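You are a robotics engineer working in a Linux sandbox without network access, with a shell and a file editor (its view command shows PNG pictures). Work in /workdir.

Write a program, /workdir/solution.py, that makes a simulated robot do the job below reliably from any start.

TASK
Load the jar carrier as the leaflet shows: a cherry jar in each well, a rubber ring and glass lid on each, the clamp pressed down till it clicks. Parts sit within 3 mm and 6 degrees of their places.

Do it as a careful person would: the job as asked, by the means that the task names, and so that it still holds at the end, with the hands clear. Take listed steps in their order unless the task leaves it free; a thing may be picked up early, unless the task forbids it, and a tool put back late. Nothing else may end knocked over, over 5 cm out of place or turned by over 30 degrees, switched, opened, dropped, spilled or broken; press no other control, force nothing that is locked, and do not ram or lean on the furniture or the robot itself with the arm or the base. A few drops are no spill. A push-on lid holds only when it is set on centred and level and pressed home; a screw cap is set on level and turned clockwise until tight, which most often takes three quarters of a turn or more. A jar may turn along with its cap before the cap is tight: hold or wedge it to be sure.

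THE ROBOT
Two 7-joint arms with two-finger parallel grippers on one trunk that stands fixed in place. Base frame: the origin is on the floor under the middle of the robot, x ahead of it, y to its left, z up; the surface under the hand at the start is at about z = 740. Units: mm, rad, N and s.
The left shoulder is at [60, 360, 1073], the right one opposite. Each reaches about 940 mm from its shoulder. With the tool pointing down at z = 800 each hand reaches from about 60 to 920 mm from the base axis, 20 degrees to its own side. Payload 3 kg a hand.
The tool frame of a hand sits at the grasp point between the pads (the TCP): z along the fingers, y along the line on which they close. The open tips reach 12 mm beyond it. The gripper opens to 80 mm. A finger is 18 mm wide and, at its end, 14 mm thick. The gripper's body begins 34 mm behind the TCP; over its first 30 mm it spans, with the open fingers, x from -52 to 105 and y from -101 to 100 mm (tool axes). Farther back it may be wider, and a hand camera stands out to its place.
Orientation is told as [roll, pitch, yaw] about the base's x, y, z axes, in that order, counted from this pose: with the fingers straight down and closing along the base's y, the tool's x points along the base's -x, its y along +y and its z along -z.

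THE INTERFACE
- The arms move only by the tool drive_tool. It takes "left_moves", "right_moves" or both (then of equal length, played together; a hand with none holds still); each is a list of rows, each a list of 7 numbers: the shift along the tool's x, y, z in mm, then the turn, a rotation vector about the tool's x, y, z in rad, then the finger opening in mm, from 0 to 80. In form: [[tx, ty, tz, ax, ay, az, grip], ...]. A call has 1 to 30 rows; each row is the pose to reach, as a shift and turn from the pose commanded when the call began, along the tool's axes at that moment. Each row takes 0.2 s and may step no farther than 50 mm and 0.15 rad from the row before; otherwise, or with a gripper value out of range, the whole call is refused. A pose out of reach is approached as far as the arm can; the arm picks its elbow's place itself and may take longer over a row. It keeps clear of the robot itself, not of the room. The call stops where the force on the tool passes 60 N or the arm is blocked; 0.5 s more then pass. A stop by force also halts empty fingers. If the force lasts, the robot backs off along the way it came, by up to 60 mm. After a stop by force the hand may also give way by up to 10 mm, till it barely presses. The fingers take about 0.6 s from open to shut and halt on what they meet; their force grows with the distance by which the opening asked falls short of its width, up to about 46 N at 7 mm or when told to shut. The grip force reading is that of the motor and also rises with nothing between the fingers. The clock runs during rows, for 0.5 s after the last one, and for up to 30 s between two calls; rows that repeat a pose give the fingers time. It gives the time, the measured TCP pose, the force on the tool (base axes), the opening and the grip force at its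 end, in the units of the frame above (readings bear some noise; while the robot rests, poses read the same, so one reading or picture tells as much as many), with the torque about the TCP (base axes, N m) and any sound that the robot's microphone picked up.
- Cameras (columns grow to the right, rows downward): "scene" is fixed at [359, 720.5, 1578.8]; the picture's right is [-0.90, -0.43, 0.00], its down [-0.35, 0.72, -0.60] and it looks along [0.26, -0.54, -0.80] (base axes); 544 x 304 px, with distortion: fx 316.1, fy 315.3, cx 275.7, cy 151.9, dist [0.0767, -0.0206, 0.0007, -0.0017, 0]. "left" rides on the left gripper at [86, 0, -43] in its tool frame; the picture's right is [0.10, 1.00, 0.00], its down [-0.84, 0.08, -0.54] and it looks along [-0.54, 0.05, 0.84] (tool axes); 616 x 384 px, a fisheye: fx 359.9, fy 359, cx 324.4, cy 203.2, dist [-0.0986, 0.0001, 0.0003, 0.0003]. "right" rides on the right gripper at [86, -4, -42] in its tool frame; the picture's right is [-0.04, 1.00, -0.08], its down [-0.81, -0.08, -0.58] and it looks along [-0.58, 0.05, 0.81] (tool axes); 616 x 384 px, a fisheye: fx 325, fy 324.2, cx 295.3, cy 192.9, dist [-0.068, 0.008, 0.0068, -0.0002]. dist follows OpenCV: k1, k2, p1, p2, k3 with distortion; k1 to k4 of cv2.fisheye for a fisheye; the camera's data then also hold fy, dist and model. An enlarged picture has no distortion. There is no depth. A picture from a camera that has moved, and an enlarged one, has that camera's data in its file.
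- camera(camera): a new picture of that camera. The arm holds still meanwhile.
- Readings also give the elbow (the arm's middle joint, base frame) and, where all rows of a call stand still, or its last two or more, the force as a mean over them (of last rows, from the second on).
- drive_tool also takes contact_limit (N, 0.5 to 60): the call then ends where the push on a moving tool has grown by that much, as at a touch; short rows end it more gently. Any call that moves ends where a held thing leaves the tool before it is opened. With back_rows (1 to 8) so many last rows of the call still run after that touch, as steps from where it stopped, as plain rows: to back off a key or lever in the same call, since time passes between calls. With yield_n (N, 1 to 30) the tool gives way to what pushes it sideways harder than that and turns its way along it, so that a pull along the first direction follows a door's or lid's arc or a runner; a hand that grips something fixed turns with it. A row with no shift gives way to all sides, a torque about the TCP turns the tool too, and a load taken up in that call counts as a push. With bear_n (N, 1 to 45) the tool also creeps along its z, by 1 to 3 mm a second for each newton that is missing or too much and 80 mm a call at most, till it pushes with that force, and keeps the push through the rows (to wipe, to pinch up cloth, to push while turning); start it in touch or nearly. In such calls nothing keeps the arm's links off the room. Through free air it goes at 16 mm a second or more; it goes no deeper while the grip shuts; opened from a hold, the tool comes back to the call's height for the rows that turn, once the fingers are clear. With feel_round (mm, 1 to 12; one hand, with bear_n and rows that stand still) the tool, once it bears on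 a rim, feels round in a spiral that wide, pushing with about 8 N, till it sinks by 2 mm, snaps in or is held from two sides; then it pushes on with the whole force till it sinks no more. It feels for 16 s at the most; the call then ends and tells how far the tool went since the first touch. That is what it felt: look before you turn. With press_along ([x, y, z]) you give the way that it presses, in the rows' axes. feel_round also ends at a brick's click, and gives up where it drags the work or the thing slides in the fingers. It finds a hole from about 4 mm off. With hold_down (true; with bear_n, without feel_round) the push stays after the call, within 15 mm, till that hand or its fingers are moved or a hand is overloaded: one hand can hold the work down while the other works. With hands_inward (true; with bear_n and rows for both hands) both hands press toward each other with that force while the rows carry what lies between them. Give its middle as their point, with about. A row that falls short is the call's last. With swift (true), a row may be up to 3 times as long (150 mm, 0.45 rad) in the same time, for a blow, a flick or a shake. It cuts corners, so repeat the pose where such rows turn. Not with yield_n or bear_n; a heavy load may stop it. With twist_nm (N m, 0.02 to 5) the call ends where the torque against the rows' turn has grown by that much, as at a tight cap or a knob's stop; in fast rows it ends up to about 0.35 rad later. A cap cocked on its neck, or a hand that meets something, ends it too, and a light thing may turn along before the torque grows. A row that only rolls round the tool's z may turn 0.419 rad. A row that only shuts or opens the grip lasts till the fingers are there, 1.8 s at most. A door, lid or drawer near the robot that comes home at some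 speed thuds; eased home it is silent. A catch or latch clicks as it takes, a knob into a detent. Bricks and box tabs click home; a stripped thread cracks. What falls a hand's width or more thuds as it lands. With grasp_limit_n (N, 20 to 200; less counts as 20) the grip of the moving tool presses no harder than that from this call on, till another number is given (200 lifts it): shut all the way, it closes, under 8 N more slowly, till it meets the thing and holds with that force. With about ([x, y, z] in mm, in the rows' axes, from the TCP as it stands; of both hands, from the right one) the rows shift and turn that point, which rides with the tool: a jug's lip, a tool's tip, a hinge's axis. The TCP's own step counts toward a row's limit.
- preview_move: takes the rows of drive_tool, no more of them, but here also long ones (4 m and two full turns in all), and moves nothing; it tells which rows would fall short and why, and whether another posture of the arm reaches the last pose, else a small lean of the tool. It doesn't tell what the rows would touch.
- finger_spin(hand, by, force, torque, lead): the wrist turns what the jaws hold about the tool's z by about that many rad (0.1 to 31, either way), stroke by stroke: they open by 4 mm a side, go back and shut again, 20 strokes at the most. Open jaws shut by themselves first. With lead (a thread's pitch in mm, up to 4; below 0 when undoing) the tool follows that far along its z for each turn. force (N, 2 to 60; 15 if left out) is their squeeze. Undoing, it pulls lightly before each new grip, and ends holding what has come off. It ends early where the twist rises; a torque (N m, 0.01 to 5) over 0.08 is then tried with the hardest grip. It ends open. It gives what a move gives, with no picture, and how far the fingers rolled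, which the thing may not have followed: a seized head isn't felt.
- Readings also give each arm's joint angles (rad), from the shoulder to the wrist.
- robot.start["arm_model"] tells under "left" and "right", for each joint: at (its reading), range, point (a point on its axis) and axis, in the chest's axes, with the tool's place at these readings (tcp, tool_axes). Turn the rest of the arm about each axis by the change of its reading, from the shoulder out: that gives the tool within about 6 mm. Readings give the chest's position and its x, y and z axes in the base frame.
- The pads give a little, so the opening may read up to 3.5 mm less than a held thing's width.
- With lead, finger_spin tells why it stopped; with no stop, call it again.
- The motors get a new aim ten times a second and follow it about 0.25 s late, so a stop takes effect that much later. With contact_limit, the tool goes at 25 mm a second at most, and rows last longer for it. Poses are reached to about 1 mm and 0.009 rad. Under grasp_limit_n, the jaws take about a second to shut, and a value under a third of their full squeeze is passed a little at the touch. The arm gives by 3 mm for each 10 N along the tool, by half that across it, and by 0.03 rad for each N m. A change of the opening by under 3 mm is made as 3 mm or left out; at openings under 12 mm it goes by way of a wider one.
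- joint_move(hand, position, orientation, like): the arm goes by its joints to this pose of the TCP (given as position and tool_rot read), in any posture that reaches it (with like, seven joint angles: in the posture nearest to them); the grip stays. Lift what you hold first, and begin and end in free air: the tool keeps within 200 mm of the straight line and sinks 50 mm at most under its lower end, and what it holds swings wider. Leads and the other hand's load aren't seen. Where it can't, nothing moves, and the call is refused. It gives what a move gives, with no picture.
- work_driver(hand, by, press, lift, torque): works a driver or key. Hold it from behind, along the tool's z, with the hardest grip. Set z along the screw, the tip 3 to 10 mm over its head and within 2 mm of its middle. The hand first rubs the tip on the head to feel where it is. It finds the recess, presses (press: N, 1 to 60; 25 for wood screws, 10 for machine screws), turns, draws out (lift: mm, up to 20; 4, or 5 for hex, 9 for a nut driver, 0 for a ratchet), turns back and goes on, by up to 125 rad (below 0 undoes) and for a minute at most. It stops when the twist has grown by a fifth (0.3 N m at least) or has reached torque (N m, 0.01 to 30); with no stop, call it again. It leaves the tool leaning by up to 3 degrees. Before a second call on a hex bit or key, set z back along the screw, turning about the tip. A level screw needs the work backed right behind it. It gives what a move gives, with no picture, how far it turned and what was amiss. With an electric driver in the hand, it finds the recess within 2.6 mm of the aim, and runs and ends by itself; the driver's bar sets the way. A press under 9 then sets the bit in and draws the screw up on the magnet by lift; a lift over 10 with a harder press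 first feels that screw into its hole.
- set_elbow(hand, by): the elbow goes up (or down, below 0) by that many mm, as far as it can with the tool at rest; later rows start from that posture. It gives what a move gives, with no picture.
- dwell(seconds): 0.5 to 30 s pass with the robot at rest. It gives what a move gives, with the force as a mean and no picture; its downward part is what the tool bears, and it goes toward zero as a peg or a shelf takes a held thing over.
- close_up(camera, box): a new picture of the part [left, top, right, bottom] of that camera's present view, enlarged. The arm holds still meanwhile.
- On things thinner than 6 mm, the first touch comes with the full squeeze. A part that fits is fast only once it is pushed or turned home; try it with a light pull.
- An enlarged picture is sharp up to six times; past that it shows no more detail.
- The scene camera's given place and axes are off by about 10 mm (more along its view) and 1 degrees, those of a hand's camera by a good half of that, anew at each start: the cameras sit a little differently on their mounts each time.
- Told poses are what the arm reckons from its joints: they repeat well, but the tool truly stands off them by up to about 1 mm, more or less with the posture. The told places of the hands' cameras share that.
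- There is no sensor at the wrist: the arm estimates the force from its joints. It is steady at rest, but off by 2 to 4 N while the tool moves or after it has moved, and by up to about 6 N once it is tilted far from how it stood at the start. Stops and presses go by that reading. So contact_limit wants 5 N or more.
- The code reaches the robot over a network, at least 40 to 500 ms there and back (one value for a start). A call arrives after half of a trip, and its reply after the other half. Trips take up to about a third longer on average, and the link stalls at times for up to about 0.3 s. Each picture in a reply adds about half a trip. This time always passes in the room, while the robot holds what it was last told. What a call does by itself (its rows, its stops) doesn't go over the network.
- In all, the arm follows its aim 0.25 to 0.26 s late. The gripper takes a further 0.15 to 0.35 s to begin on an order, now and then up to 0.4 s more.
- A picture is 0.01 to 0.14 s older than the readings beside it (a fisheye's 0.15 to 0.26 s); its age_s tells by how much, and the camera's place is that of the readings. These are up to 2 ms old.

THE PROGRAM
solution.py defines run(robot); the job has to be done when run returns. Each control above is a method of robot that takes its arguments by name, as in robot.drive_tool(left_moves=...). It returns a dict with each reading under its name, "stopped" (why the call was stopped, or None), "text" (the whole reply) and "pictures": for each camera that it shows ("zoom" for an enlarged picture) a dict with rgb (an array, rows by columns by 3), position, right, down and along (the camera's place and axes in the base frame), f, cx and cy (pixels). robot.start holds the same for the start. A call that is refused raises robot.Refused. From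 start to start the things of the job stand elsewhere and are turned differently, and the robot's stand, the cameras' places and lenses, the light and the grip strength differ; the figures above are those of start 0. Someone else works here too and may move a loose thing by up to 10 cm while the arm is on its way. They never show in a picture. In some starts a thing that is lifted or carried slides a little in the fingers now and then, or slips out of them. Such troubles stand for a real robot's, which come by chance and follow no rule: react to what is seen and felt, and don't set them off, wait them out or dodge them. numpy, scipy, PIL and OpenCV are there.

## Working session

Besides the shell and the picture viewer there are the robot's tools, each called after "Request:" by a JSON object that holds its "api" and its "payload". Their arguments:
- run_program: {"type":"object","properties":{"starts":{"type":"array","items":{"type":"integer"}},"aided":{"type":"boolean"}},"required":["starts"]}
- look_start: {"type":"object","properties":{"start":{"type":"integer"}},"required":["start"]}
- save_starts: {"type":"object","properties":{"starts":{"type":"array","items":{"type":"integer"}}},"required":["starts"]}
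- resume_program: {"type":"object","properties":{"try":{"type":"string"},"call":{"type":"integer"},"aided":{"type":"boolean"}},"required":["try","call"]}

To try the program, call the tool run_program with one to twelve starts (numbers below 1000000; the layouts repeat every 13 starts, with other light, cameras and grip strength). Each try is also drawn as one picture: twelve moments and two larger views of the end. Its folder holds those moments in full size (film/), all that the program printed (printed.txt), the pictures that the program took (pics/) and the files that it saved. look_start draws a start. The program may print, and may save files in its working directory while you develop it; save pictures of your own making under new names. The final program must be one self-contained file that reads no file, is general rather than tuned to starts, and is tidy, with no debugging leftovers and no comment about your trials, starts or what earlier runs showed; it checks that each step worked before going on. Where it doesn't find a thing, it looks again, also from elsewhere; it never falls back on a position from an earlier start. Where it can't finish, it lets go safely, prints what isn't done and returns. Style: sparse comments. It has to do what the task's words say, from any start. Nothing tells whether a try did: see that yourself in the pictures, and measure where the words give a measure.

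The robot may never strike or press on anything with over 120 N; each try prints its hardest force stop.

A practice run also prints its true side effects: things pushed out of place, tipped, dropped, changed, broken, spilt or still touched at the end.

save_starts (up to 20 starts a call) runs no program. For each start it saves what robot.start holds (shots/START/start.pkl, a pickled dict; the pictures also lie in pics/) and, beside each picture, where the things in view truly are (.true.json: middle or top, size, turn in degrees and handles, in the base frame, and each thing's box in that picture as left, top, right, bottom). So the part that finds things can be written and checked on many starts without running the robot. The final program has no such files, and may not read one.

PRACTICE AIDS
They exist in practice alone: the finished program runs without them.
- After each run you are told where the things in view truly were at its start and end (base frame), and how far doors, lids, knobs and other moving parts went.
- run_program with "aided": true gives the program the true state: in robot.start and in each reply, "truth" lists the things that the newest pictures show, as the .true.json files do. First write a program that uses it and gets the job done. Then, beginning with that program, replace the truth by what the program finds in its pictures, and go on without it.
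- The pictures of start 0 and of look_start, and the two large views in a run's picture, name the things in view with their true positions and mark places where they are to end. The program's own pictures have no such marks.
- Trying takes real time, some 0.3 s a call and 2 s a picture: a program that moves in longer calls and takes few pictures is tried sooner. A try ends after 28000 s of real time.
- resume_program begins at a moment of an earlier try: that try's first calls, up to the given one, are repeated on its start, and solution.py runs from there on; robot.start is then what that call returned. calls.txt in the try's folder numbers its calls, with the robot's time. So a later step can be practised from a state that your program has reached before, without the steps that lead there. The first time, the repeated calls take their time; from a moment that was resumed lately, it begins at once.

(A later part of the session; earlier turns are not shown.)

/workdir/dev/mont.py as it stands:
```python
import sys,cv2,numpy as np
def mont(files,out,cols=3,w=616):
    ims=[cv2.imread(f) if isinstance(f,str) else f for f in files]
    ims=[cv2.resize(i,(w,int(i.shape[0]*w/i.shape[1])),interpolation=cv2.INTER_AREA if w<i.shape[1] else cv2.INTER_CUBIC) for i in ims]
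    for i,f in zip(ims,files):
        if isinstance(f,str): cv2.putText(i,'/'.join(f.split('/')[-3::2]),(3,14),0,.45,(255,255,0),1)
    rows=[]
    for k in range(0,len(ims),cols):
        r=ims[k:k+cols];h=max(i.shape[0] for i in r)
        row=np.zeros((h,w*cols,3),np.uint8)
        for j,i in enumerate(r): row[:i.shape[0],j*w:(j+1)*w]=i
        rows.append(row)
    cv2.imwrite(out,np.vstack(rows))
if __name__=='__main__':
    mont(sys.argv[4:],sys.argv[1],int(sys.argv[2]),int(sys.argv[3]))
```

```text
truly, at the start (base frame, mm): jar carrier middle [499.0, 311.0, 805.0], turned -94.0 degrees; cherry jar middle [439.0, 473.0, 779.0], turned -155.0 degrees; rubber ring middle [390.0, -10.0, 744.0], turned -179.0 degrees; glass lid middle [340.0, 242.0, 750.0], turned -23.0 degrees; cherry jar middle [287.0, 571.0, 779.0], turned 30.0 degrees; rubber ring middle [694.0, 160.0, 744.0], turned -149.0 degrees; glass lid middle [450.0, -144.0, 750.0], turned 105.0 degrees; cherry jar middle [375.0, 579.0, 779.0], turned 101.0 degrees; rubber ring middle [761.0, 91.0, 744.0], turned 88.0 degrees; glass lid middle [506.0, 0.0, 750.0], turned -139.0 degrees; cherry jar middle [323.0, 351.0, 779.0], turned 82.0 degrees; rubber ring middle [650.0, 433.0, 744.0], turned -148.0 degrees; glass lid middle [615.0, 0.0, 750.0], turned -58.0 degrees; lid clamp middle [603.0, 575.0, 757.0], turned -68.0 degrees; ring stand middle [506.0, 112.0, 753.0], turned -74.0 degrees; leaflet middle [839.0, 363.0, 867.0], turned -78.0 degrees
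truly, at the end (base frame, mm): jar carrier middle [499.0, 311.0, 805.0], turned -94.0 degrees; cherry jar middle [547.0, 353.0, 784.0], turned -160.0 degrees; rubber ring middle [390.0, -10.0, 744.0], turned -179.0 degrees; glass lid middle [340.0, 242.0, 750.0], turned -23.0 degrees; cherry jar middle [287.0, 571.0, 779.0], turned 30.0 degrees; rubber ring middle [694.0, 160.0, 744.0], turned -149.0 degrees; glass lid middle [450.0, -144.0, 750.0], turned 105.0 degrees; cherry jar middle [375.0, 579.0, 779.0], turned 101.0 degrees; rubber ring middle [761.0, 91.0, 744.0], turned 88.0 degrees; glass lid middle [506.0, 0.0, 750.0], turned -139.0 degrees; cherry jar middle [323.0, 351.0, 779.0], turned 82.0 degrees; rubber ring middle [650.0, 433.0, 744.0], turned -148.0 degrees; glass lid middle [615.0, 0.0, 750.0], turned -58.0 degrees; lid clamp middle [603.0, 575.0, 757.0], turned -68.0 degrees
 1.9] 
   -> left True w 56.8 rot [-0.1  0.1  0. ]
[70 140s] put left 0
   fit 72 check_hold jar_edges q 0.96 moved [-0.   0.2  0.3] err [-0.5 -0.6 -0. ] tilt 0.3/0
   fit 73 check_seat carrier_edges q 0.49 moved [ 0.7 -0.1  0. ] err [-0.2  0.2  0.8] tilt 0.0/0 dyaw -0.6
   lower 75 left 3.1 xy [-0.   0.3] z 64.2 F [-0.7, 1.5, -1.8] stopped in row 17 (left hand):
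   fit 78 check_seated jar_edges q 0.96 moved [-0.1  0.2  0.2] err [-0.1 -0.7  0.7] tilt 0.1/0
[78 152s] load jar 3
[78 152s] pick jar[318. 352. 743.] 
Trying again: no hand can get at the jar
[98 183s] take_stock 
   stock jar(375,575)/4 jar(287,567)/3 jar(322,347)/3 clamp(605,577)/3 ring(762,90)/1 ring(647,430)/3 ring(692,157)/2 ring(387,-12)/3 lid(447,-147)/4 lid(505,-2)/2 lid(612,-2)/3 lid(340,240)/2 carrier(498,311)/0 table 742.9 scale 1.023 (742.0, 1.025)
   fit 100 check_carrier carrier q 0.75 moved [-0.4 -0.2  0. ] err [-0.6 -0.   0.8] tilt 0.0/0 dyaw -0.4
[100 190s] load jar 3
[100 190s] pick jar[322. 348. 743.] 
Trying again: no hand can get at the jar
[118 218s] take_stock 
   stock jar(320,355)/5 jar(367,582)/8 clamp(600,575)/3 ring(647,432)/2 ring(760,92)/1 ring(692,160)/1 ring(387,-10)/2 lid(505,2)/2 lid(612,0)/2 lid(445,-145)/5 lid(335,245)/5 carrier(498,310)/0 table 742.9 scale 1.023 (742.0, 1.025)
   fit 120 check_carrier carrier q 0.73 moved [-0.1 -0.1  0. ] err [-0.6 -0.1  0.8] tilt 0.0/0 dyaw -0.4
[120 225s] load jar 3
[120 225s] pick jar[320. 355. 743.] 
Trying again: no hand can get at the jar
[138 254s] take_stock 
   stock jar(317,352)/5 jar(370,577)/5 jar(280,567)/7 clamp(602,575)/0 ring(647,432)/2 ring(387,-12)/3 ring(760,92)/1 ring(692,160)/1 lid(505,0)/1 lid(337,245)/3 lid(447,-145)/2 lid(612,0)/2 carrier(498,310)/0 table 742.9 scale 1.023 (742.0, 1.025)
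   fit 140 check_carrier carrier q 0.81 moved [ 0. -0.  0.] err [-0.6 -0.1  0.8] tilt 0.0/0 dyaw -0.4
[140 260s] load jar 3
[140 260s] pick jar[318. 352. 743.] 
Trying again: no hand can get at the jar
[158 288s] take_stock 
   stock jar(375,575)/4 jar(287,567)/3 jar(322,347)/3 clamp(602,577)/2 ring(647,430)/3 ring(762,90)/1 ring(692,157)/2 ring(387,-12)/3 lid(447,-147)/4 lid(507,-2)/2 lid(612,-2)/3 lid(340,240)/2 carrier(498,310)/0 table 742.9 scale 1.023 (742.0, 1.025)
   fit 160 check_carrier carrier q 0.87 moved [-0.2 -0.4  0. ] err [-0.8 -0.5  0.8] tilt 0.0/0 dyaw -0.4
[160 295s] load jar 3
[160 295s] pick jar[322. 348. 743.] 
Trying again: no hand can get at the jar
Not finished: too many setbacks
cpu 27 real 326

start 7: the program ran to its end; ended at 466 s after 225 calls; force stops 0; side effects: none; picture: runs/012_start7/film.png
truly, at the start (base frame, mm): jar carrier middle [686.0, 148.0, 796.0], turned -99.0 degrees; cherry jar middle [511.0, 238.0, 769.0], turned -55.0 degrees; rubber ring middle [826.0, -26.0, 732.0], turned 172.0 degrees; glass lid middle [665.0, -277.0, 738.0], turned -23.0 degrees; cherry jar middle [522.0, 376.0, 769.0], turned 118.0 degrees; rubber ring middle [760.0, -110.0, 732.0], turned -80.0 degrees; glass lid middle [482.0, -119.0, 738.0], turned -64.0 degrees; cherry jar middle [636.0, 355.0, 769.0], turned -84.0 degrees; rubber ring middle [717.0, -206.0, 732.0], turned -141.0 degrees; glass lid middle [656.0, -116.0, 738.0], turned -106.0 degrees; cherry jar middle [556.0, 508.0, 769.0], turned 40.0 degrees; rubber ring middle [842.0, -198.0, 732.0], turned -126.0 degrees; glass lid middle [568.0, -239.0, 738.0], turned 99.0 degrees; lid clamp middle [889.0, 432.0, 745.0], turned 2.0 degrees; ring stand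 middle [630.0, -11.0, 742.0], turned -94.0 degrees
truly, at the end (base frame, mm): jar carrier middle [686.0, 148.0, 796.0], turned -99.0 degrees; cherry jar middle [511.0, 238.0, 769.0], turned -55.0 degrees; rubber ring middle [826.0, -26.0, 732.0], turned 172.0 degrees; glass lid middle [665.0, -277.0, 738.0], turned -23.0 degrees; cherry jar middle [522.0, 376.0, 769.0], turned 118.0 degrees; rubber ring middle [760.0, -110.0, 732.0], turned -80.0 degrees; glass lid middle [482.0, -119.0, 738.0], turned -64.0 degrees; cherry jar middle [636.0, 355.0, 769.0], turned -84.0 degrees; rubber ring middle [717.0, -206.0, 732.0], turned -141.0 degrees; glass lid middle [656.0, -116.0, 738.0], turned -106.0 degrees; cherry jar middle [556.0, 508.0, 769.0], turned 40.0 degrees; rubber ring middle [842.0, -198.0, 732.0], turned -126.0 degrees; glass lid middle [568.0, -239.0, 738.0], turned 99.0 degrees; lid clamp middle [889.0, 432.0, 745.0], turned 2.0 degrees
g(715,-210)/4 ring(757,-115)/5 ring(840,-200)/2 lid(652,-120)/5 lid(565,-242)/4 lid(662,-277)/2 lid(482,-122)/3 carrier(682,142)/6 table 731.0 scale 1.000 (730.0, 1.075)
[153 306s] touch_table right
   lower 158 left 24.8 xy [0.5 0.4] z 11.8 F [-0.3, 0.8, 1.4] stopped in row 18 (right hand)
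   -> 730.8
[159 326s] touch_table left
   lower 164 left 25.0 xy [ 0.  -0.1] z 12.0 F [1.1, 0.4, -0.1] stopped in row 16 (left hand):
   -> 731
[165 346s] calibrate left
   fit 168 calibrate jar q 0.64 moved [ 24.7 -16.1 -44.7] err [ 20.2 -22.1 -47.1] tilt 0.0/0
   fit 170 calibrate jar q 0.53 moved [ 36.5  32.5 -79.1] err [ 32.   26.5 -81.5] tilt 0.0/0
   fit 172 calibrate jar q 0.97 moved [ 4.2 -6.7 16.6] err [ -0.3 -12.7  14.3] tilt 0.0/0
   fit 174 calibrate jar q 0.52 moved [-1.2  1.3  0.9] err [-5.7 -4.7 -1.5] tilt 0.0/0
   fit 176 calibrate jar q 0.66 moved [  4.2  -8.9 -20.1] err [ -0.3 -14.9 -22.4] tilt 0.0/0
   fit 178 calibrate jar q 0.63 moved [ -6.7   6.7 -20.6] err [-11.2   0.7 -22.9] tilt 0.0/0
   fit 178 calibrate jar_edges q 0.44 moved [ 6.6 10.   0. ] err [-0.   0.4 -5.6] tilt 7.4/0
Trying again: the views for calibrating the camera disagree
[198 398s] take_stock 
   stock jar(517,367)/9 jar(510,227)/10 jar(635,347)/7 jar(555,500)/8 clamp(885,425)/8 ring(827,-30)/4 ring(715,-210)/4 ring(760,-112)/2 ring(842,-197)/0 lid(652,-120)/5 lid(565,-245)/6 lid(665,-277)/0 lid(482,-127)/8 carrier(682,140)/8 table 730.9 scale 1.000 (730.0, 1.075)
[198 398s] touch_table right
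   lower 203 left 24.5 xy [ 0.2 -0.3] z 11.5 F [0.2, -0.2, 0.4] stopped in row 18 (right hand)
   -> 730.4
[204 418s] touch_table left
   lower 209 left 24.8 xy [ 0.3 -0.2] z 11.8 F [2.6, -1.1, -0.1] stopped in row 16 (left hand):
   -> 730.7
[210 439s] calibrate left
   fit 213 calibrate jar q 0.63 moved [ 20.  -14.  -43.5] err [ 19.  -21.5 -46.2] tilt 0.0/0
   fit 215 calibrate jar q 0.48 moved [ 0.9  4.9 -3.1] err [-0.1 -2.6 -5.8] tilt 0.0/0
   fit 217 calibrate jar q 0.47 moved [3.  1.2 1.4] err [ 2.  -6.3 -1.3] tilt 0.0/0
   fit 219 calibrate jar q 0.48 moved [-0.4  0.3 -0.1] err [-1.4 -7.2 -2.8] tilt 0.0/0
   fit 221 calibrate jar q 0.67 moved [ -1.   -6.4 -19.2] err [ -2.  -13.9 -21.9] tilt 0.0/0
   fit 223 calibrate jar q 0.64 moved [-12.5   9.4 -21.8] err [-13.5   1.9 -24.5] tilt 0.0/0
   fit 223 calibrate jar_edges q 0.37 moved [ 0.8 10.2  0. ] err [-0.4 -0.6 -5.3] tilt 5.8/0
Trying again: the views for calibrating the camera disagree
Not finished: too many setbacks
cpu 23 real 442

start 8: the program ran to its end; ended at 699 s after 381 calls; force stops 0; side effects: cherry lid2 is still touched; picture: runs/012_start8/film.png
truly, at the start (base frame, mm): jar carrier middle [532.0, 331.0, 792.0], turned -78.0 degrees; cherry jar middle [451.0, 765.0, 768.0], turned 62.0 degrees; rubber ring middle [573.0, 76.0, 736.0], turned -147.0 degrees; glass lid middle [448.0, 27.0, 741.0], turned -92.0 degrees; cherry jar middle [354.0, 325.0, 768.0], turned -151.0 degrees; rubber ring middle [720.0, 294.0, 736.0], turned 101.0 degrees; glass lid middle [468.0, -80.0, 741.0], turned 169.0 degrees; cherry jar middle [442.0, 595.0, 768.0], turned -101.0 degrees; rubber ring middle [625.0, -68.0, 736.0], turned -27.0 degrees; glass lid middle [676.0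, -1.0, 741.0], turned 6.0 degrees; cherry jar middle [401.0, 504.0, 768.0], turned 77.0 degrees; rubber ring middle [861.0, 37.0, 736.0], turned 24.0 degrees; glass lid middle [657.0, 75.0, 741.0], turned 134.0 degrees; lid clamp middle [638.0, 549.0, 747.0], turned -41.0 degrees; ring stand middle [517.0, 171.0, 746.0], turned -82.0 degrees; leaflet middle [888.0, 329.0, 858.0], turned -79.0 degrees
truly, at the end (base frame, mm): jar carrier middle [532.0, 331.0, 792.0], turned -78.0 degrees; cherry jar middle [484.0, 361.0, 773.0], turned 105.0 degrees; rubber ring middle [564.0, 379.0, 799.0], turned 150.0 degrees; glass lid middle [564.0, 379.0, 806.0], turned -49.0 degrees; cherry jar middle [582.0, 300.0, 773.0], turned -139.0 degrees; rubber ring middle [582.0, 300.0, 799.0], turned 70.0 degrees; glass lid middle [468.0, -80.0, 741.0], turned 169.0 degrees; cherry jar middle [501.0, 282.0, 773.0], turned -14.0 degrees; rubber ring middle [501.0, 283.0, 799.0], turned 1.0 degrees; glass lid middle [349.0, 458.0, 906.0], turned 42.0 degrees; cherry jar middle [564.0, 379.0, 773.0], turned -16.0 degrees; rubber ring middle [484.0, 361.0, 799.0], turned 134.0 degrees; glass lid middle [583.0, 300.0, 806.0], turned 146.0 degrees; lid clamp middle [638.0, 549.0, 747.0], turned -41.0 degrees; ring stand middle [517.0, 171.0, 746.0], turned -82.0 degrees
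 -0.4] stopped in row 7 (left hand): 
Trying again: the spot is not free
[323 590s] take_stock 
   stock clamp(635,550)/3 lid(462,-80)/5 carrier(531,330)/0 table 734.5 scale 0.936 (734.0, 0.94)
   fit 325 check_carrier carrier q 0.82 moved [-0.3 -0.4  0. ] err [-1.2 -0.4  0. ] tilt 0.0/0 dyaw 0.5
[325 594s] load lid 2
[325 594s] set_down left
   fit 326 check_hold lid_edges q 0.67 moved [ 1.3  0.5 -1.4] err [-4.7 -0.2  5.7] tilt 9.7/3
   lower 329 left 8.9 xy [-0.2  0.5] z 21.5 F [1.6, 0.7, -1.6] stopped in row 4 (left hand): 
Trying again: the spot is not free
[348 630s] take_stock 
   stock clamp(637,550)/1 lid(467,-82)/2 carrier(530,330)/1 table 734.5 scale 0.936 (734.0, 0.94)
   fit 350 check_carrier carrier q 0.91 moved [ 0.1 -0.5  0. ] err [-1.1 -0.9  0. ] tilt 0.0/0 dyaw 0.4
[350 635s] load lid 2
[350 635s] set_down left
   fit 351 check_hold lid_edges q 0.75 moved [ 1.3  1.1 -1.6] err [-2.9 -0.7  3.4] tilt 12.8/8
   lower 353 left 0.6 xy [-1.1  0.5] z 22.8 F [-0.1, -0.1, -1.6] stopped in row 7 (left hand): 
   lower 354 left 8.0 xy [-0.5 -0.2] z 22.2 F [-1.6, 0.4, -1.3] stopped in row 3 (left hand): 
Trying again: the spot is not free
[373 676s] take_stock 
   stock clamp(637,550)/1 lid(465,-80)/3 lid(265,325)/167 carrier(530,330)/1 table 734.5 scale 0.936 (734.0, 0.94)
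   fit 375 check_carrier carrier q 0.80 moved [0.  0.6 0. ] err [-1.  -0.3  0. ] tilt 0.0/0 dyaw 0.2
[375 682s] load lid 2
[375 682s] set_down left
   fit 376 check_hold lid_edges q 0.73 moved [ 0.1  0.  -0. ] err [-2.7  0.8  3.1] tilt 14.6/10
   lower 379 left 8.1 xy [-0.2 -0.6] z 22.6 F [0.0, 0.3, 2.0] stopped in row 3 (left hand): 
Trying again: the spot is not free
Not finished: too many setbacks
   ! 381 None ['left hand out of reach, approached as far as the arm can: row 14 (row 14: joint 5, 6 at its end (1 is at the shoulder); short by 8.0 mm and 0.052 rad)']
Traceback (most recent call last):
  File "solution.py", line 1014, in run
    try: _run(_Robot(robot))
         ~~~~^^^^^^^^^^^^^^^
  File "solution.py", line 940, in run
    job.cross(arm, arm.rest)
    ~~~~~~~~~^^^^^^^^^^^^^^^
  File "solution.py", line 662, in cross
    arm.move(*(end for end, pose in zip(ends, (arm.aim, goal)) if end.p[2] > pose.p[2]), goal)
    ~~~~~~~~^^^^^^^^^^^^^^^^^^^^^^^^^^^^^^^^^^^^^^^^^^^^^^^^^^^^^^^^^^^^^^^^^^^^^^^^^^^^^^^^^^
  File "solution.py", line 451, in move
    raise Setback(f"the {self.side} arm did not get there")
<run_path>.Setback: the left arm did not get there
cpu 28 real 979

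start 9: the program ran to its end; ended at 1334 s after 608 calls; force stops 0; side effects: none; picture: runs/012_start9/film.png
truly, at the start (base frame, mm): jar carrier middle [741.0, 218.0, 803.0], turned -88.0 degrees; cherry jar middle [502.0, 355.0, 777.0], turned -80.0 degrees; rubber ring middle [504.0, 248.0, 743.0], turned 36.0 degrees; glass lid middle [575.0, -96.0, 748.0], turned -59.0 degrees; cherry jar middle [460.0, 527.0, 777.0], turned -77.0 degrees; rubber ring middle [517.0, 165.0, 743.0], turned -152.0 degrees; glass lid middle [544.0, -167.0, 748.0], turned -168.0 degrees; cherry jar middle [573.0, 440.0, 777.0], turned -20.0 degrees; rubber ring middle [849.0, -212.0, 743.0], turned 18.0 degrees; glass lid middle [683.0, -274.0, 748.0], turned -86.0 degrees; cherry jar middle [634.0, 601.0, 777.0], turned -106.0 degrees; rubber ring middle [859.0, 10.0, 743.0], turned -174.0 degrees; glass lid middle [687.0, -99.0, 748.0], turned -96.0 degrees; lid clamp middle [755.0, 476.0, 755.0], turned -77.0 degrees; ring stand middle [655.0, 3.0, 752.0], turned -88.0 degrees
truly, at the end (base frame, mm): jar carrier middle [742.0, 218.0, 803.0], turned -88.0 degrees; cherry jar middle [786.0, 263.0, 782.0], turned -34.0 degrees; rubber ring middle [699.0, 172.0, 810.0], turned 82.0 degrees; glass lid middle [786.0, 263.0, 819.0], turned -58.0 degrees; cherry jar middle [697.0, 261.0, 782.0], turned 134.0 degrees; rubber ring middle [787.0, 175.0, 810.0], turned -154.0 degrees; glass lid middle [699.0, 172.0, 819.0], turned -2.0 degrees; cherry jar middle [787.0, 174.0, 782.0], turned 161.0 degrees; rubber ring middle [697.0, 261.0, 810.0], turned 23.0 degrees; glass lid middle [698.0, 261.0, 819.0], turned 21.0 degrees; cherry jar middle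 [699.0, 172.0, 782.0], turned 76.0 degrees; rubber ring middle [786.0, 263.0, 810.0], turned -162.0 degrees; glass lid middle [788.0, 175.0, 819.0], turned -155.0 degrees; lid clamp middle [742.0, 218.0, 841.0], turned -89.0 degrees
check_hold lid_edges q 0.99 moved [0.2 0.1 0. ] err [0.6 0.4 1. ] tilt 1.1/0
   lower 545 left 2.0 xy [0.3 0.3] z 16.4 F [-1.6, 1.0, 1.7] 
[547 1189s] pick lid[ 600. -120.  742.] 
   fit 551 inspect lid q 0.34 moved [-1.5  1.6  0. ] err [-1.5  1.6  0.7] tilt 0.0/0
   fit 551 inspect lid_edges q 0.91 moved [ 0.8 -1.1 -2.3] err [-0.7  0.5 -1.5] tilt 0.4/0
Trying again: the lid is not where it was
[571 1242s] take_stock 
   stock clamp(755,480)/4 lid(597,-117)/3 carrier(740,219)/1 table 741.6 scale 1.012 (741.0, 1.01)
   fit 573 check_carrier carrier q 0.61 moved [ 0.1 -1.2  0. ] err [-0.7 -0.2  0.9] tilt 0.0/0 dyaw -0.6
[573 1249s] load lid 1
[573 1249s] pick lid[ 598. -118.  742.] 
   fit 576 inspect lid q 0.57 moved [ 2.8 -4.   0. ] err [ 0.3 -1.5  0.7] tilt 0.0/0
   fit 576 inspect lid_edges q 0.89 moved [-0.6  0.9 -1.2] err [-0.5 -0.4 -0.5] tilt 2.3/0
   lower 578 left 0.9 xy [ 0.1 -0.1] z 17.0 F [-1.2, 0.7, 2.7] 
   -> left True w 55.4 rot [   0.2   -0.3 -224.8]
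[580 1268s] put left 1
   fit 582 check_hold lid_edges q 0.82 moved [-3.5 -1.  -3.7] err [-1.6 -0.7 -2.6] tilt 2.3/0
   fit 583 check_seat jar_edges q 0.40 moved [0.7 0.  0. ] err [-0.3 -0.   0.9] tilt 0.0/0
   lower 585 left 0.3 xy [0.2 0.4] z 88.6 F [-0.7, 2.0, 3.9] 
   fit 588 check_seated lid_edges q 0.94 moved [ 1.5  0.6 -2.4] err [ 0.2 -0.4 -1.8] tilt 0.6/0
[588 1283s] load clamp None
[588 1283s] pick clamp[755. 480. 742.] 
   fit 591 inspect clamp q 0.51 moved [-0.9 -1.6  0. ] err [-0.9  2.4  0.8] tilt 0.0/0 dyaw 0.1
   fit 591 inspect clamp_edges q 0.94 moved [ 0.2 -1.7 -2.2] err [-0.6  0.8 -1.4] tilt 0.3/0 dyaw 0.1
   lower 594 left 1.7 xy [ 0.7 -0.1] z 13.8 F [-0.2, 0.2, 4.6] 
   -> left True w 28.3 rot [ -0.2   0.  -76.6]
[597 1307s] put left None
   fit 599 check_hold clamp_edges q 0.75 moved [ 0.4 -1.8 -0.1] err [ 0.7  0.3 -2.1] tilt 0.5/0 dyaw 0.7
   fit 600 check_seat carrier_edges q 0.90 moved [0.5 0.2 0. ] err [-0.2 -0.   0.9] tilt 0.0/0 dyaw -1.2
   lower 602 left 2.6 xy [0.8 0.2] z 100.6 F [-1.6, 1.5, 5.8] 
[602 1320s] press left
   ! 603 stopped in row 10 (left hand): the force on the tool changed by as much as was asked; the commanded pose now lies on the row's line, as far along as the tool got ['heard: snap']
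   lower 603 left 12.5 xy [0.5 0.8] z 99.5 F [-0.2, 0.6, -0.5] stopped in row 10 (left hand):
   fit 606 check_seated clamp_edges q 0.79 moved [ 0.6 -0.  -1.6] err [-0.5 -0.  -1.7] tilt 0.4/0 dyaw -0.5
The carrier is loaded and the clamp has clicked.
cpu 50 real 1719

start 10: the program ran to its end; ended at 720 s after 359 calls; force stops 0; side effects: none; picture: runs/012_start10/film.png
truly, at the start (base frame, mm): jar carrier middle [750.0, 64.0, 808.0], turned -19.0 degrees; cherry jar middle [809.0, 411.0, 783.0], turned -154.0 degrees; rubber ring middle [499.0, -152.0, 749.0], turned 55.0 degrees; glass lid middle [564.0, -196.0, 754.0], turned 157.0 degrees; cherry jar middle [569.0, 189.0, 783.0], turned -13.0 degrees; rubber ring middle [600.0, -405.0, 749.0], turned 44.0 degrees; glass lid middle [449.0, -251.0, 754.0], turned -15.0 degrees; cherry jar middle [558.0, 105.0, 783.0], turned -129.0 degrees; rubber ring middle [734.0, -430.0, 749.0], turned -63.0 degrees; glass lid middle [555.0, 34.0, 754.0], turned -126.0 degrees; cherry jar middle [712.0, 220.0, 783.0], turned -23.0 degrees; rubber ring middle [831.0, -354.0, 749.0], turned -108.0 degrees; glass lid middle [848.0, -175.0, 754.0], turned -3.0 degrees; lid clamp middle [813.0, 264.0, 761.0], turned -102.0 degrees; ring stand middle [605.0, -77.0, 758.0], turned -100.0 degrees
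truly, at the end (base frame, mm): jar carrier middle [750.0, 65.0, 808.0], turned -20.0 degrees; cherry jar middle [695.0, 39.0, 788.0], turned -128.0 degrees; rubber ring middle [805.0, 92.0, 820.0], turned 128.0 degrees; glass lid middle [564.0, -196.0, 754.0], turned 157.0 degrees; cherry jar middle [724.0, 120.0, 788.0], turned 59.0 degrees; rubber ring middle [722.0, 116.0, 822.0], turned -174.0 degrees; glass lid middle [449.0, -251.0, 754.0], turned -15.0 degrees; cherry jar middle [777.0, 8.0, 788.0], turned 166.0 degrees; rubber ring middle [725.0, 120.0, 816.0], turned 70.0 degrees; glass lid middle [555.0, 34.0, 754.0], turned -126.0 degrees; cherry jar middle [806.0, 92.0, 788.0], turned -42.0 degrees; rubber ring middle [776.0, 8.0, 816.0], turned -126.0 degrees; glass lid middle [848.0, -175.0, 754.0], turned -3.0 degrees; lid clamp middle [813.0, 264.0, 761.0], turned -102.0 degrees
.3] tilt 11.7/12
[252 524s] reseat_ring right  
   ! 254 None ['right hand out of reach, approached as far as the arm can: row 2 (row 2: the arm is stretched; short by 20.0 mm and 0.0 rad)']
Trying again: the right arm did not get there
[273 556s] take_stock 
   stock clamp(815,265)/2 ring(600,-405)/0 lid(562,-195)/1 lid(447,-250)/1 lid(552,35)/2 lid(842,-172)/6 carrier(748,64)/0 table 748.3 scale 0.998 (747.0, 0.995)
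   fit 275 check_carrier carrier q 0.89 moved [ 0.2 -0.1  0. ] err [-0.1 -0.4  1.7] tilt 0.0/0 dyaw -0.1
[275 563s] load ring 1
[275 563s] pick ring[ 600. -405.  748.] 
   fit 279 inspect ring q 1.00 moved [ 0.2 -0.5  0. ] err [ 0.2 -0.5  0.8] tilt 0.0/0
   fit 279 inspect ring_edges q 1.00 moved [ 0.1 -0.1 -0.2] err [ 0.3 -0.6  0.6] tilt 0.1/0
   lower 281 left 2.3 xy [ 0.4 -0. ] z 11.3 F [-0.4, -0.6, 5.2] 
   -> right True w 6.7 rot [  0.   -0.2 -44.8]
[284 585s] put right 1
   fit 286 check_hold ring_edges q 0.95 moved [-0.5  4.8  0. ] err [ 0.6  3.5 -1.8] tilt 1.6/2
   fit 287 check_seat jar_edges q 0.53 moved [-0.2 -1.7  0. ] err [-0.2 -0.6  1. ] tilt 0.0/0
   lower 289 left 2.3 xy [0.8 0.3] z 87.2 F [-0.2, -0.7, 6.0] 
   fit 294 check_seated ring_edges q 0.64 moved [ 1.9 -2.8  4.1] err [ 1.6 -0.4 -1.3] tilt 4.6/10
[294 602s] reseat_ring right  
   ! 296 None ['right hand out of reach, approached as far as the arm can: row 2 (row 2: the arm is stretched; short by 17.0 mm and 0.0 rad)']
Trying again: the right arm did not get there
[315 634s] take_stock 
   stock clamp(812,265)/1 lid(552,32)/2 lid(562,-197)/2 lid(845,-172)/3 lid(445,-250)/4 carrier(748,64)/1 table 748.3 scale 0.998 (747.0, 0.995)
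   fit 317 check_carrier carrier q 0.82 moved [1.5 0.3 0. ] err [ 0.4 -0.1  1.7] tilt 0.0/0 dyaw 0.4
[317 641s] load ring 1
Trying again: no ring is in sight
[335 672s] take_stock 
   stock clamp(812,262)/1 lid(842,-177)/6 lid(552,30)/4 lid(562,-197)/2 lid(447,-252)/2 carrier(750,64)/0 table 748.3 scale 0.998 (747.0, 0.995)
   fit 338 check_carrier carrier q 0.82 moved [-0.4  0.6  0. ] err [0.  0.6 1.7] tilt 0.0/0 dyaw 0.4
[338 681s] load ring 1
Trying again: no ring is in sight
[355 706s] take_stock 
   stock clamp(815,265)/2 lid(562,-195)/1 lid(447,-250)/1 lid(552,32)/2 lid(842,-172)/6 carrier(750,65)/0 table 748.3 scale 0.998 (747.0, 0.995)
   fit 357 check_carrier carrier q 0.88 moved [ 0.1 -0.3  0. ] err [0.1 0.3 1.7] tilt 0.0/0 dyaw 0.5
[357 713s] load ring 1
Trying again: no ring is in sight
Not finished: too many setbacks
cpu 33 real 835

start 11: the program ran to its end; ended at 641 s after 314 calls; force stops 0; side effects: none; picture: runs/012_start11/film.png
truly, at the start (base frame, mm): jar carrier middle [668.0, 145.0, 812.0], turned -77.0 degrees; cherry jar middle [462.0, 360.0, 786.0], turned -145.0 degrees; rubber ring middle [678.0, -269.0, 751.0], turned 142.0 degrees; glass lid middle [502.0, 105.0, 757.0], turned -51.0 degrees; cherry jar middle [463.0, 246.0, 786.0], turned -40.0 degrees; rubber ring middle [667.0, -143.0, 751.0], turned -116.0 degrees; glass lid middle [433.0, -178.0, 757.0], turned -80.0 degrees; cherry jar middle [577.0, 324.0, 786.0], turned 75.0 degrees; rubber ring middle [846.0, -130.0, 751.0], turned 114.0 degrees; glass lid middle [549.0, -160.0, 757.0], turned -39.0 degrees; cherry jar middle [505.0, 481.0, 786.0], turned 51.0 degrees; rubber ring middle [829.0, -219.0, 751.0], turned 167.0 degrees;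 glass lid middle [499.0, -341.0, 757.0], turned 134.0 degrees; lid clamp middle [674.0, 490.0, 764.0], turned 23.0 degrees; leaflet middle [940.0, 163.0, 893.0], turned -91.0 degrees; ring stand middle [520.0, -22.0, 760.0], turned -101.0 degrees
truly, at the end (base frame, mm): jar carrier middle [669.0, 145.0, 812.0], turned -77.0 degrees; cherry jar middle [636.0, 90.0, 791.0], turned -27.0 degrees; rubber ring middle [615.0, 179.0, 819.0], turned -146.0 degrees; glass lid middle [723.0, 110.0, 828.0], turned -67.0 degrees; cherry jar middle [702.0, 199.0, 791.0], turned -131.0 degrees; rubber ring middle [723.0, 111.0, 819.0], turned -73.0 degrees; glass lid middle [636.0, 90.0, 828.0], turned -66.0 degrees; cherry jar middle [723.0, 111.0, 791.0], turned 74.0 degrees; rubber ring middle [702.0, 200.0, 819.0], turned 130.0 degrees; glass lid middle [702.0, 200.0, 828.0], turned -25.0 degrees; cherry jar middle [615.0, 178.0, 791.0], turned -11.0 degrees; rubber ring middle [637.0, 90.0, 819.0], turned -176.0 degrees; glass lid middle [615.0, 179.0, 828.0], turned 177.0 degrees; lid clamp middle [669.0, 145.0, 850.0], turned 14.0 degrees
ved [ 2.   0.7 -2.7] err [ 0.2  0.5 -0.5] tilt 1.2/0
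   fit 267 check_seat jar_edges q 0.45 moved [ 1.4 -1.1  0. ] err [-0.3  0.8  0.7] tilt 0.0/0
   lower 269 left 2.0 xy [ 0.7 -0.3] z 89.9 F [-0.8, -1.0, 3.9] 
   fit 272 check_seated lid_edges q 0.93 moved [-0.7 -0.3 -1.2] err [-1.   0.5 -0.4] tilt 0.5/0
[272 543s] load lid 1
[272 543s] pick lid[ 495. -340.  750.] 
   fit 275 inspect lid q 0.86 moved [ 3.3 -0.1  0. ] err [-0.7  0.9  0.1] tilt 0.0/0
   fit 275 inspect lid_edges q 0.89 moved [ 0.4 -0.2 -0.5] err [-0.4  0.7 -0.4] tilt 0.4/0
   lower 277 left 2.1 xy [-0.6  0.2] z 18.1 F [0.1, -0.3, 1.2] 
   -> right True w 55.8 rot [  0.    0.2 -30. ]
[279 558s] put right 1
   fit 281 check_hold lid_edges q 0.97 moved [ 2.5  1.  -2.6] err [ 0.8  0.9 -0.9] tilt 1.3/0
   fit 282 check_seat jar_edges q 0.61 moved [0.4 0.2 0. ] err [0.1 0.1 0.7] tilt 0.0/0
   lower 284 left 2.1 xy [0.5 0.9] z 90.4 F [0.1, -1.0, 5.0] 
   fit 287 check_seated lid_edges q 0.93 moved [-0.5  0.5 -0.3] err [-0.5  0.6  0.5] tilt 0.2/0
[287 571s] load clamp None
[287 571s] pick clamp[675. 495. 750.] 
   fit 291 inspect clamp q 0.52 moved [-1.6 -4.   0. ] err [-0.6  1.   0.3] tilt 0.0/0 dyaw 0.1
   fit 291 inspect clamp_edges q 0.93 moved [-0.3  0.1  1.5] err [-1.   1.1  1.7] tilt 0.2/0 dyaw -0.0
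   fit 294 inspect clamp q 0.51 moved [-0.1  0.1  0. ] err [-0.7  1.   0.3] tilt 0.0/0 dyaw -0.0
   fit 294 inspect clamp_edges q 0.89 moved [-0.3 -0.2  1.5] err [-1.   0.8  1.8] tilt 0.2/0 dyaw -0.1
   lower 297 left 2.8 xy [0.2 0.4] z 14.8 F [-0.4, -1.2, 4.9] 
   -> left True w 28.7 rot [ 0.1  0.  23.1]
[300 602s] put left None
   fit 302 check_hold clamp_edges q 0.78 moved [-0.9  0.2  2.8] err [-0.3  0.6  2.6] tilt 0.3/0 dyaw 0.2
   fit 303 check_seat carrier_edges q 0.96 moved [ 0.2 -0.6  0. ] err [-0.3  0.1  0.9] tilt 0.0/0 dyaw 0.5
   lower 305 left 6.3 xy [ 0.1 -0.3] z 102.8 F [1.9, -1.1, 0.5] stopped in row 24 (left hand):
[305 614s] press left
   lower 306 left 11.0 xy [0.2 0.1] z 102.8 F [1.6, -0.6, 1.0] stopped in row 10 (left hand):
   lower 307 left 15.3 xy [0.1 0.1] z 102.8 F [1.6, -0.6, 1.6] stopped in row 16 (left hand):
   lower 308 left 19.2 xy [0.1 0. ] z 102.6 F [0.3, 0.0, 3.1] stopped in row 20 (left hand):
   ! 309 None ['heard: snap']
   lower 309 left 21.9 xy [-0.2  0.2] z 101.2 F [-11.9, 2.0, 49.9] 
   fit 312 check_seated clamp_edges q 0.81 moved [ 0.4 -0.1  1.9] err [-0.9 -0.   2.2] tilt 0.2/0 dyaw -0.1
The carrier is loaded and the clamp has clicked.
cpu 16 real 1012

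start 12: the program ran to its end; ended at 551 s after 279 calls; force stops 0; side effects: none; picture: runs/012_start12/film.png
truly, at the start (base frame, mm): jar carrier middle [513.0, 396.0, 799.0], turned -64.0 degrees; cherry jar middle [403.0, 555.0, 772.0], turned -83.0 degrees; rubber ring middle [400.0, 116.0, 736.0], turned 13.0 degrees; glass lid middle [769.0, 164.0, 742.0], turned 92.0 degrees; cherry jar middle [393.0, 750.0, 772.0], turned 81.0 degrees; rubber ring middle [652.0, -43.0, 736.0], turned 66.0 degrees; glass lid middle [555.0, -82.0, 742.0], turned 147.0 degrees; cherry jar middle [328.0, 503.0, 772.0], turned -69.0 degrees; rubber ring middle [390.0, 252.0, 736.0], turned 82.0 degrees; glass lid middle [601.0, 58.0, 742.0], turned 18.0 degrees; cherry jar middle [366.0, 351.0, 772.0], turned -63.0 degrees; rubber ring middle [550.0, 553.0, 736.0], turned 66.0 degrees; glass lid middle [491.0, 45.0, 742.0], turned 95.0 degrees; lid clamp middle [545.0, 713.0, 749.0], turned 76.0 degrees; ring stand middle [555.0, 203.0, 745.0], turned -77.0 degrees; leaflet middle [839.0, 553.0, 865.0], turned -67.0 degrees
truly, at the end (base frame, mm): jar carrier middle [513.0, 396.0, 799.0], turned -64.0 degrees; cherry jar middle [535.0, 458.0, 778.0], turned 167.0 degrees; rubber ring middle [491.0, 334.0, 807.0], turned 84.0 degrees; glass lid middle [575.0, 374.0, 816.0], turned 132.0 degrees; cherry jar middle [451.0, 418.0, 778.0], turned 16.0 degrees; rubber ring middle [452.0, 419.0, 807.0], turned 153.0 degrees; glass lid middle [451.0, 419.0, 816.0], turned 128.0 degrees; cherry jar middle [491.0, 334.0, 778.0], turned 47.0 degrees; rubber ring middle [535.0, 458.0, 807.0], turned 90.0 degrees; glass lid middle [535.0, 458.0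, 816.0], turned 14.0 degrees; cherry jar middle [575.0, 374.0, 778.0], turned -37.0 degrees; rubber ring middle [574.0, 374.0, 807.0], turned -15.0 degrees; glass lid middle [492.0, 334.0, 816.0], turned 105.0 degrees; lid clamp middle [513.0, 396.0, 838.0], turned 116.0 degrees
4] z 16.5 F [-1.0, 0.1, 0.8] 
   -> left True w 57.0 rot [  0.   -0.2 -74.8]
[235 461s] put left 2
   fit 237 check_hold lid_edges q 0.96 moved [ 0.6 -0.8 -1.6] err [ 0.  -0.8 -0.5] tilt 1.1/0
   fit 238 check_seat jar_edges q 0.43 moved [ 0.1 -0.7  0. ] err [ 0.2 -0.7  0.1] tilt 0.0/0
   lower 240 left 2.4 xy [ 0.4 -0.6] z 90.6 F [-0.5, -0.3, 5.7] 
   fit 243 check_seated lid_edges q 0.78 moved [ 0.2  0.8 -0.3] err [-0.5  0.2  0. ] tilt 0.3/0
[243 474s] load lid 1
[243 474s] pick lid[555. -82. 735.] 
   fit 246 inspect lid q 0.92 moved [-0.1  0.4  0. ] err [-0.1 -0.1  0.6] tilt 0.0/0
   fit 246 inspect lid_edges q 0.95 moved [ 0.2 -0.2 -0.2] err [ 0.1 -0.2  0.4] tilt 0.5/0
   lower 248 left -0.4 xy [ 0.2 -0. ] z 15.9 F [0.4, 0.7, -0.5] 
   -> left True w 57.0 rot [ -0.2   0.  -45. ]
[250 489s] put left 1
   fit 252 check_hold lid_edges q 0.94 moved [ 0.7 -1.3 -1.4] err [-0.2 -0.3 -0.4] tilt 1.3/0
   fit 253 check_seat jar_edges q 0.60 moved [0.4 1.9 0. ] err [0.4 0.8 0.1] tilt 0.0/0
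   lower 255 left 2.5 xy [-0.4 -0.4] z 90.5 F [-0.1, 0.1, -0.2] stopped in row 12 (left hand):
   fit 258 check_seated lid_edges q 0.93 moved [-0.  -0.6 -1.3] err [ 0.4 -0.7 -1.1] tilt 1.1/0
[258 503s] load clamp None
[258 503s] pick clamp[545. 710. 735.] 
   fit 261 inspect clamp q 0.94 moved [0.7 2.9 0. ] err [ 0.7 -0.1  1. ] tilt 0.0/0 dyaw -0.6
   fit 261 inspect clamp_edges q 0.95 moved [-0.  -0.1 -0.2] err [ 0.7 -0.1  0.8] tilt 0.2/0 dyaw -0.5
   lower 264 left 2.4 xy [ 0.1 -0.1] z 14.6 F [1.4, 0.9, 1.8] stopped in row 5 (left hand): 
   -> left True w 29.6 rot [  -0.6   -0.1 -104.7]
[267 525s] put left None
   fit 269 check_hold clamp_edges q 0.79 moved [-0.1  0.1  0.8] err [-0.8  0.5  0.6] tilt 0.7/1 dyaw 0.1
   fit 270 check_seat carrier_edges q 0.89 moved [0.6 0.2 0. ] err [ 0.  -0.3  1. ] tilt 0.0/0 dyaw 0.2
   lower 272 left 4.8 xy [-0.2  0.1] z 105.9 F [-0.1, -0.3, 0.3] stopped in row 25 (left hand):
[272 538s] press left
   lower 273 left 11.0 xy [0.1 0.1] z 105.9 F [-0.1, -0.7, -0.2] stopped in row 8 (left hand): 
   ! 274 stopped in row 12 (left hand): the force on the tool changed by as much as was asked; the commanded pose now lies on the row's line, as far along as the tool got ['heard: snap']
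   lower 274 left 14.1 xy [-0.2 -0.2] z 104.6 F [-0.7, 0.1, 1.6] stopped in row 12 (left hand):
   fit 277 check_seated clamp_edges q 0.86 moved [-0.1 -0.   0.4] err [-0.1 -0.3  0.8] tilt 0.3/0 dyaw -0.1
The carrier is loaded and the clamp has clicked.
cpu 15 real 776
```

```bash
cd /workdir; ls; ls dev runs | head -80; wc -l dev/main.py dev/hook.py dev/off.py; cat dev/b.sh
```

```text
dev
pics
runs
shots
solution.py
start0
dev:
b.sh
base.py
collect.py
draw.py
ds.py
fix.pkl
hook.py
layouts.py
main.py
mont.py
off.py
t_cal.py
t_car.py
t_cl.py
t_det.py
t_geo.py
t_mos.py
t_show.py
util.py
vis.py

runs:
002_start1
003_start1
004_start1
005_start1
006_start1
007_start1
008_start1
009_start0
009_start10
009_start11
009_start12
009_start2
009_start3
009_start4
009_start5
009_start6
009_start7
009_start8
009_start9
010_start11
011_start3
012_start0
012_start1
012_start10
012_start11
012_start12
012_start2
012_start4
012_start5
012_start6
012_start7
012_start8
012_start9
  940 dev/main.py
   76 dev/hook.py
   38 dev/off.py
 1054 total
#!/bin/sh
cd /workdir && cat dev/main.py dev/hook.py $1 > solution.py && python -c "import solution"
```

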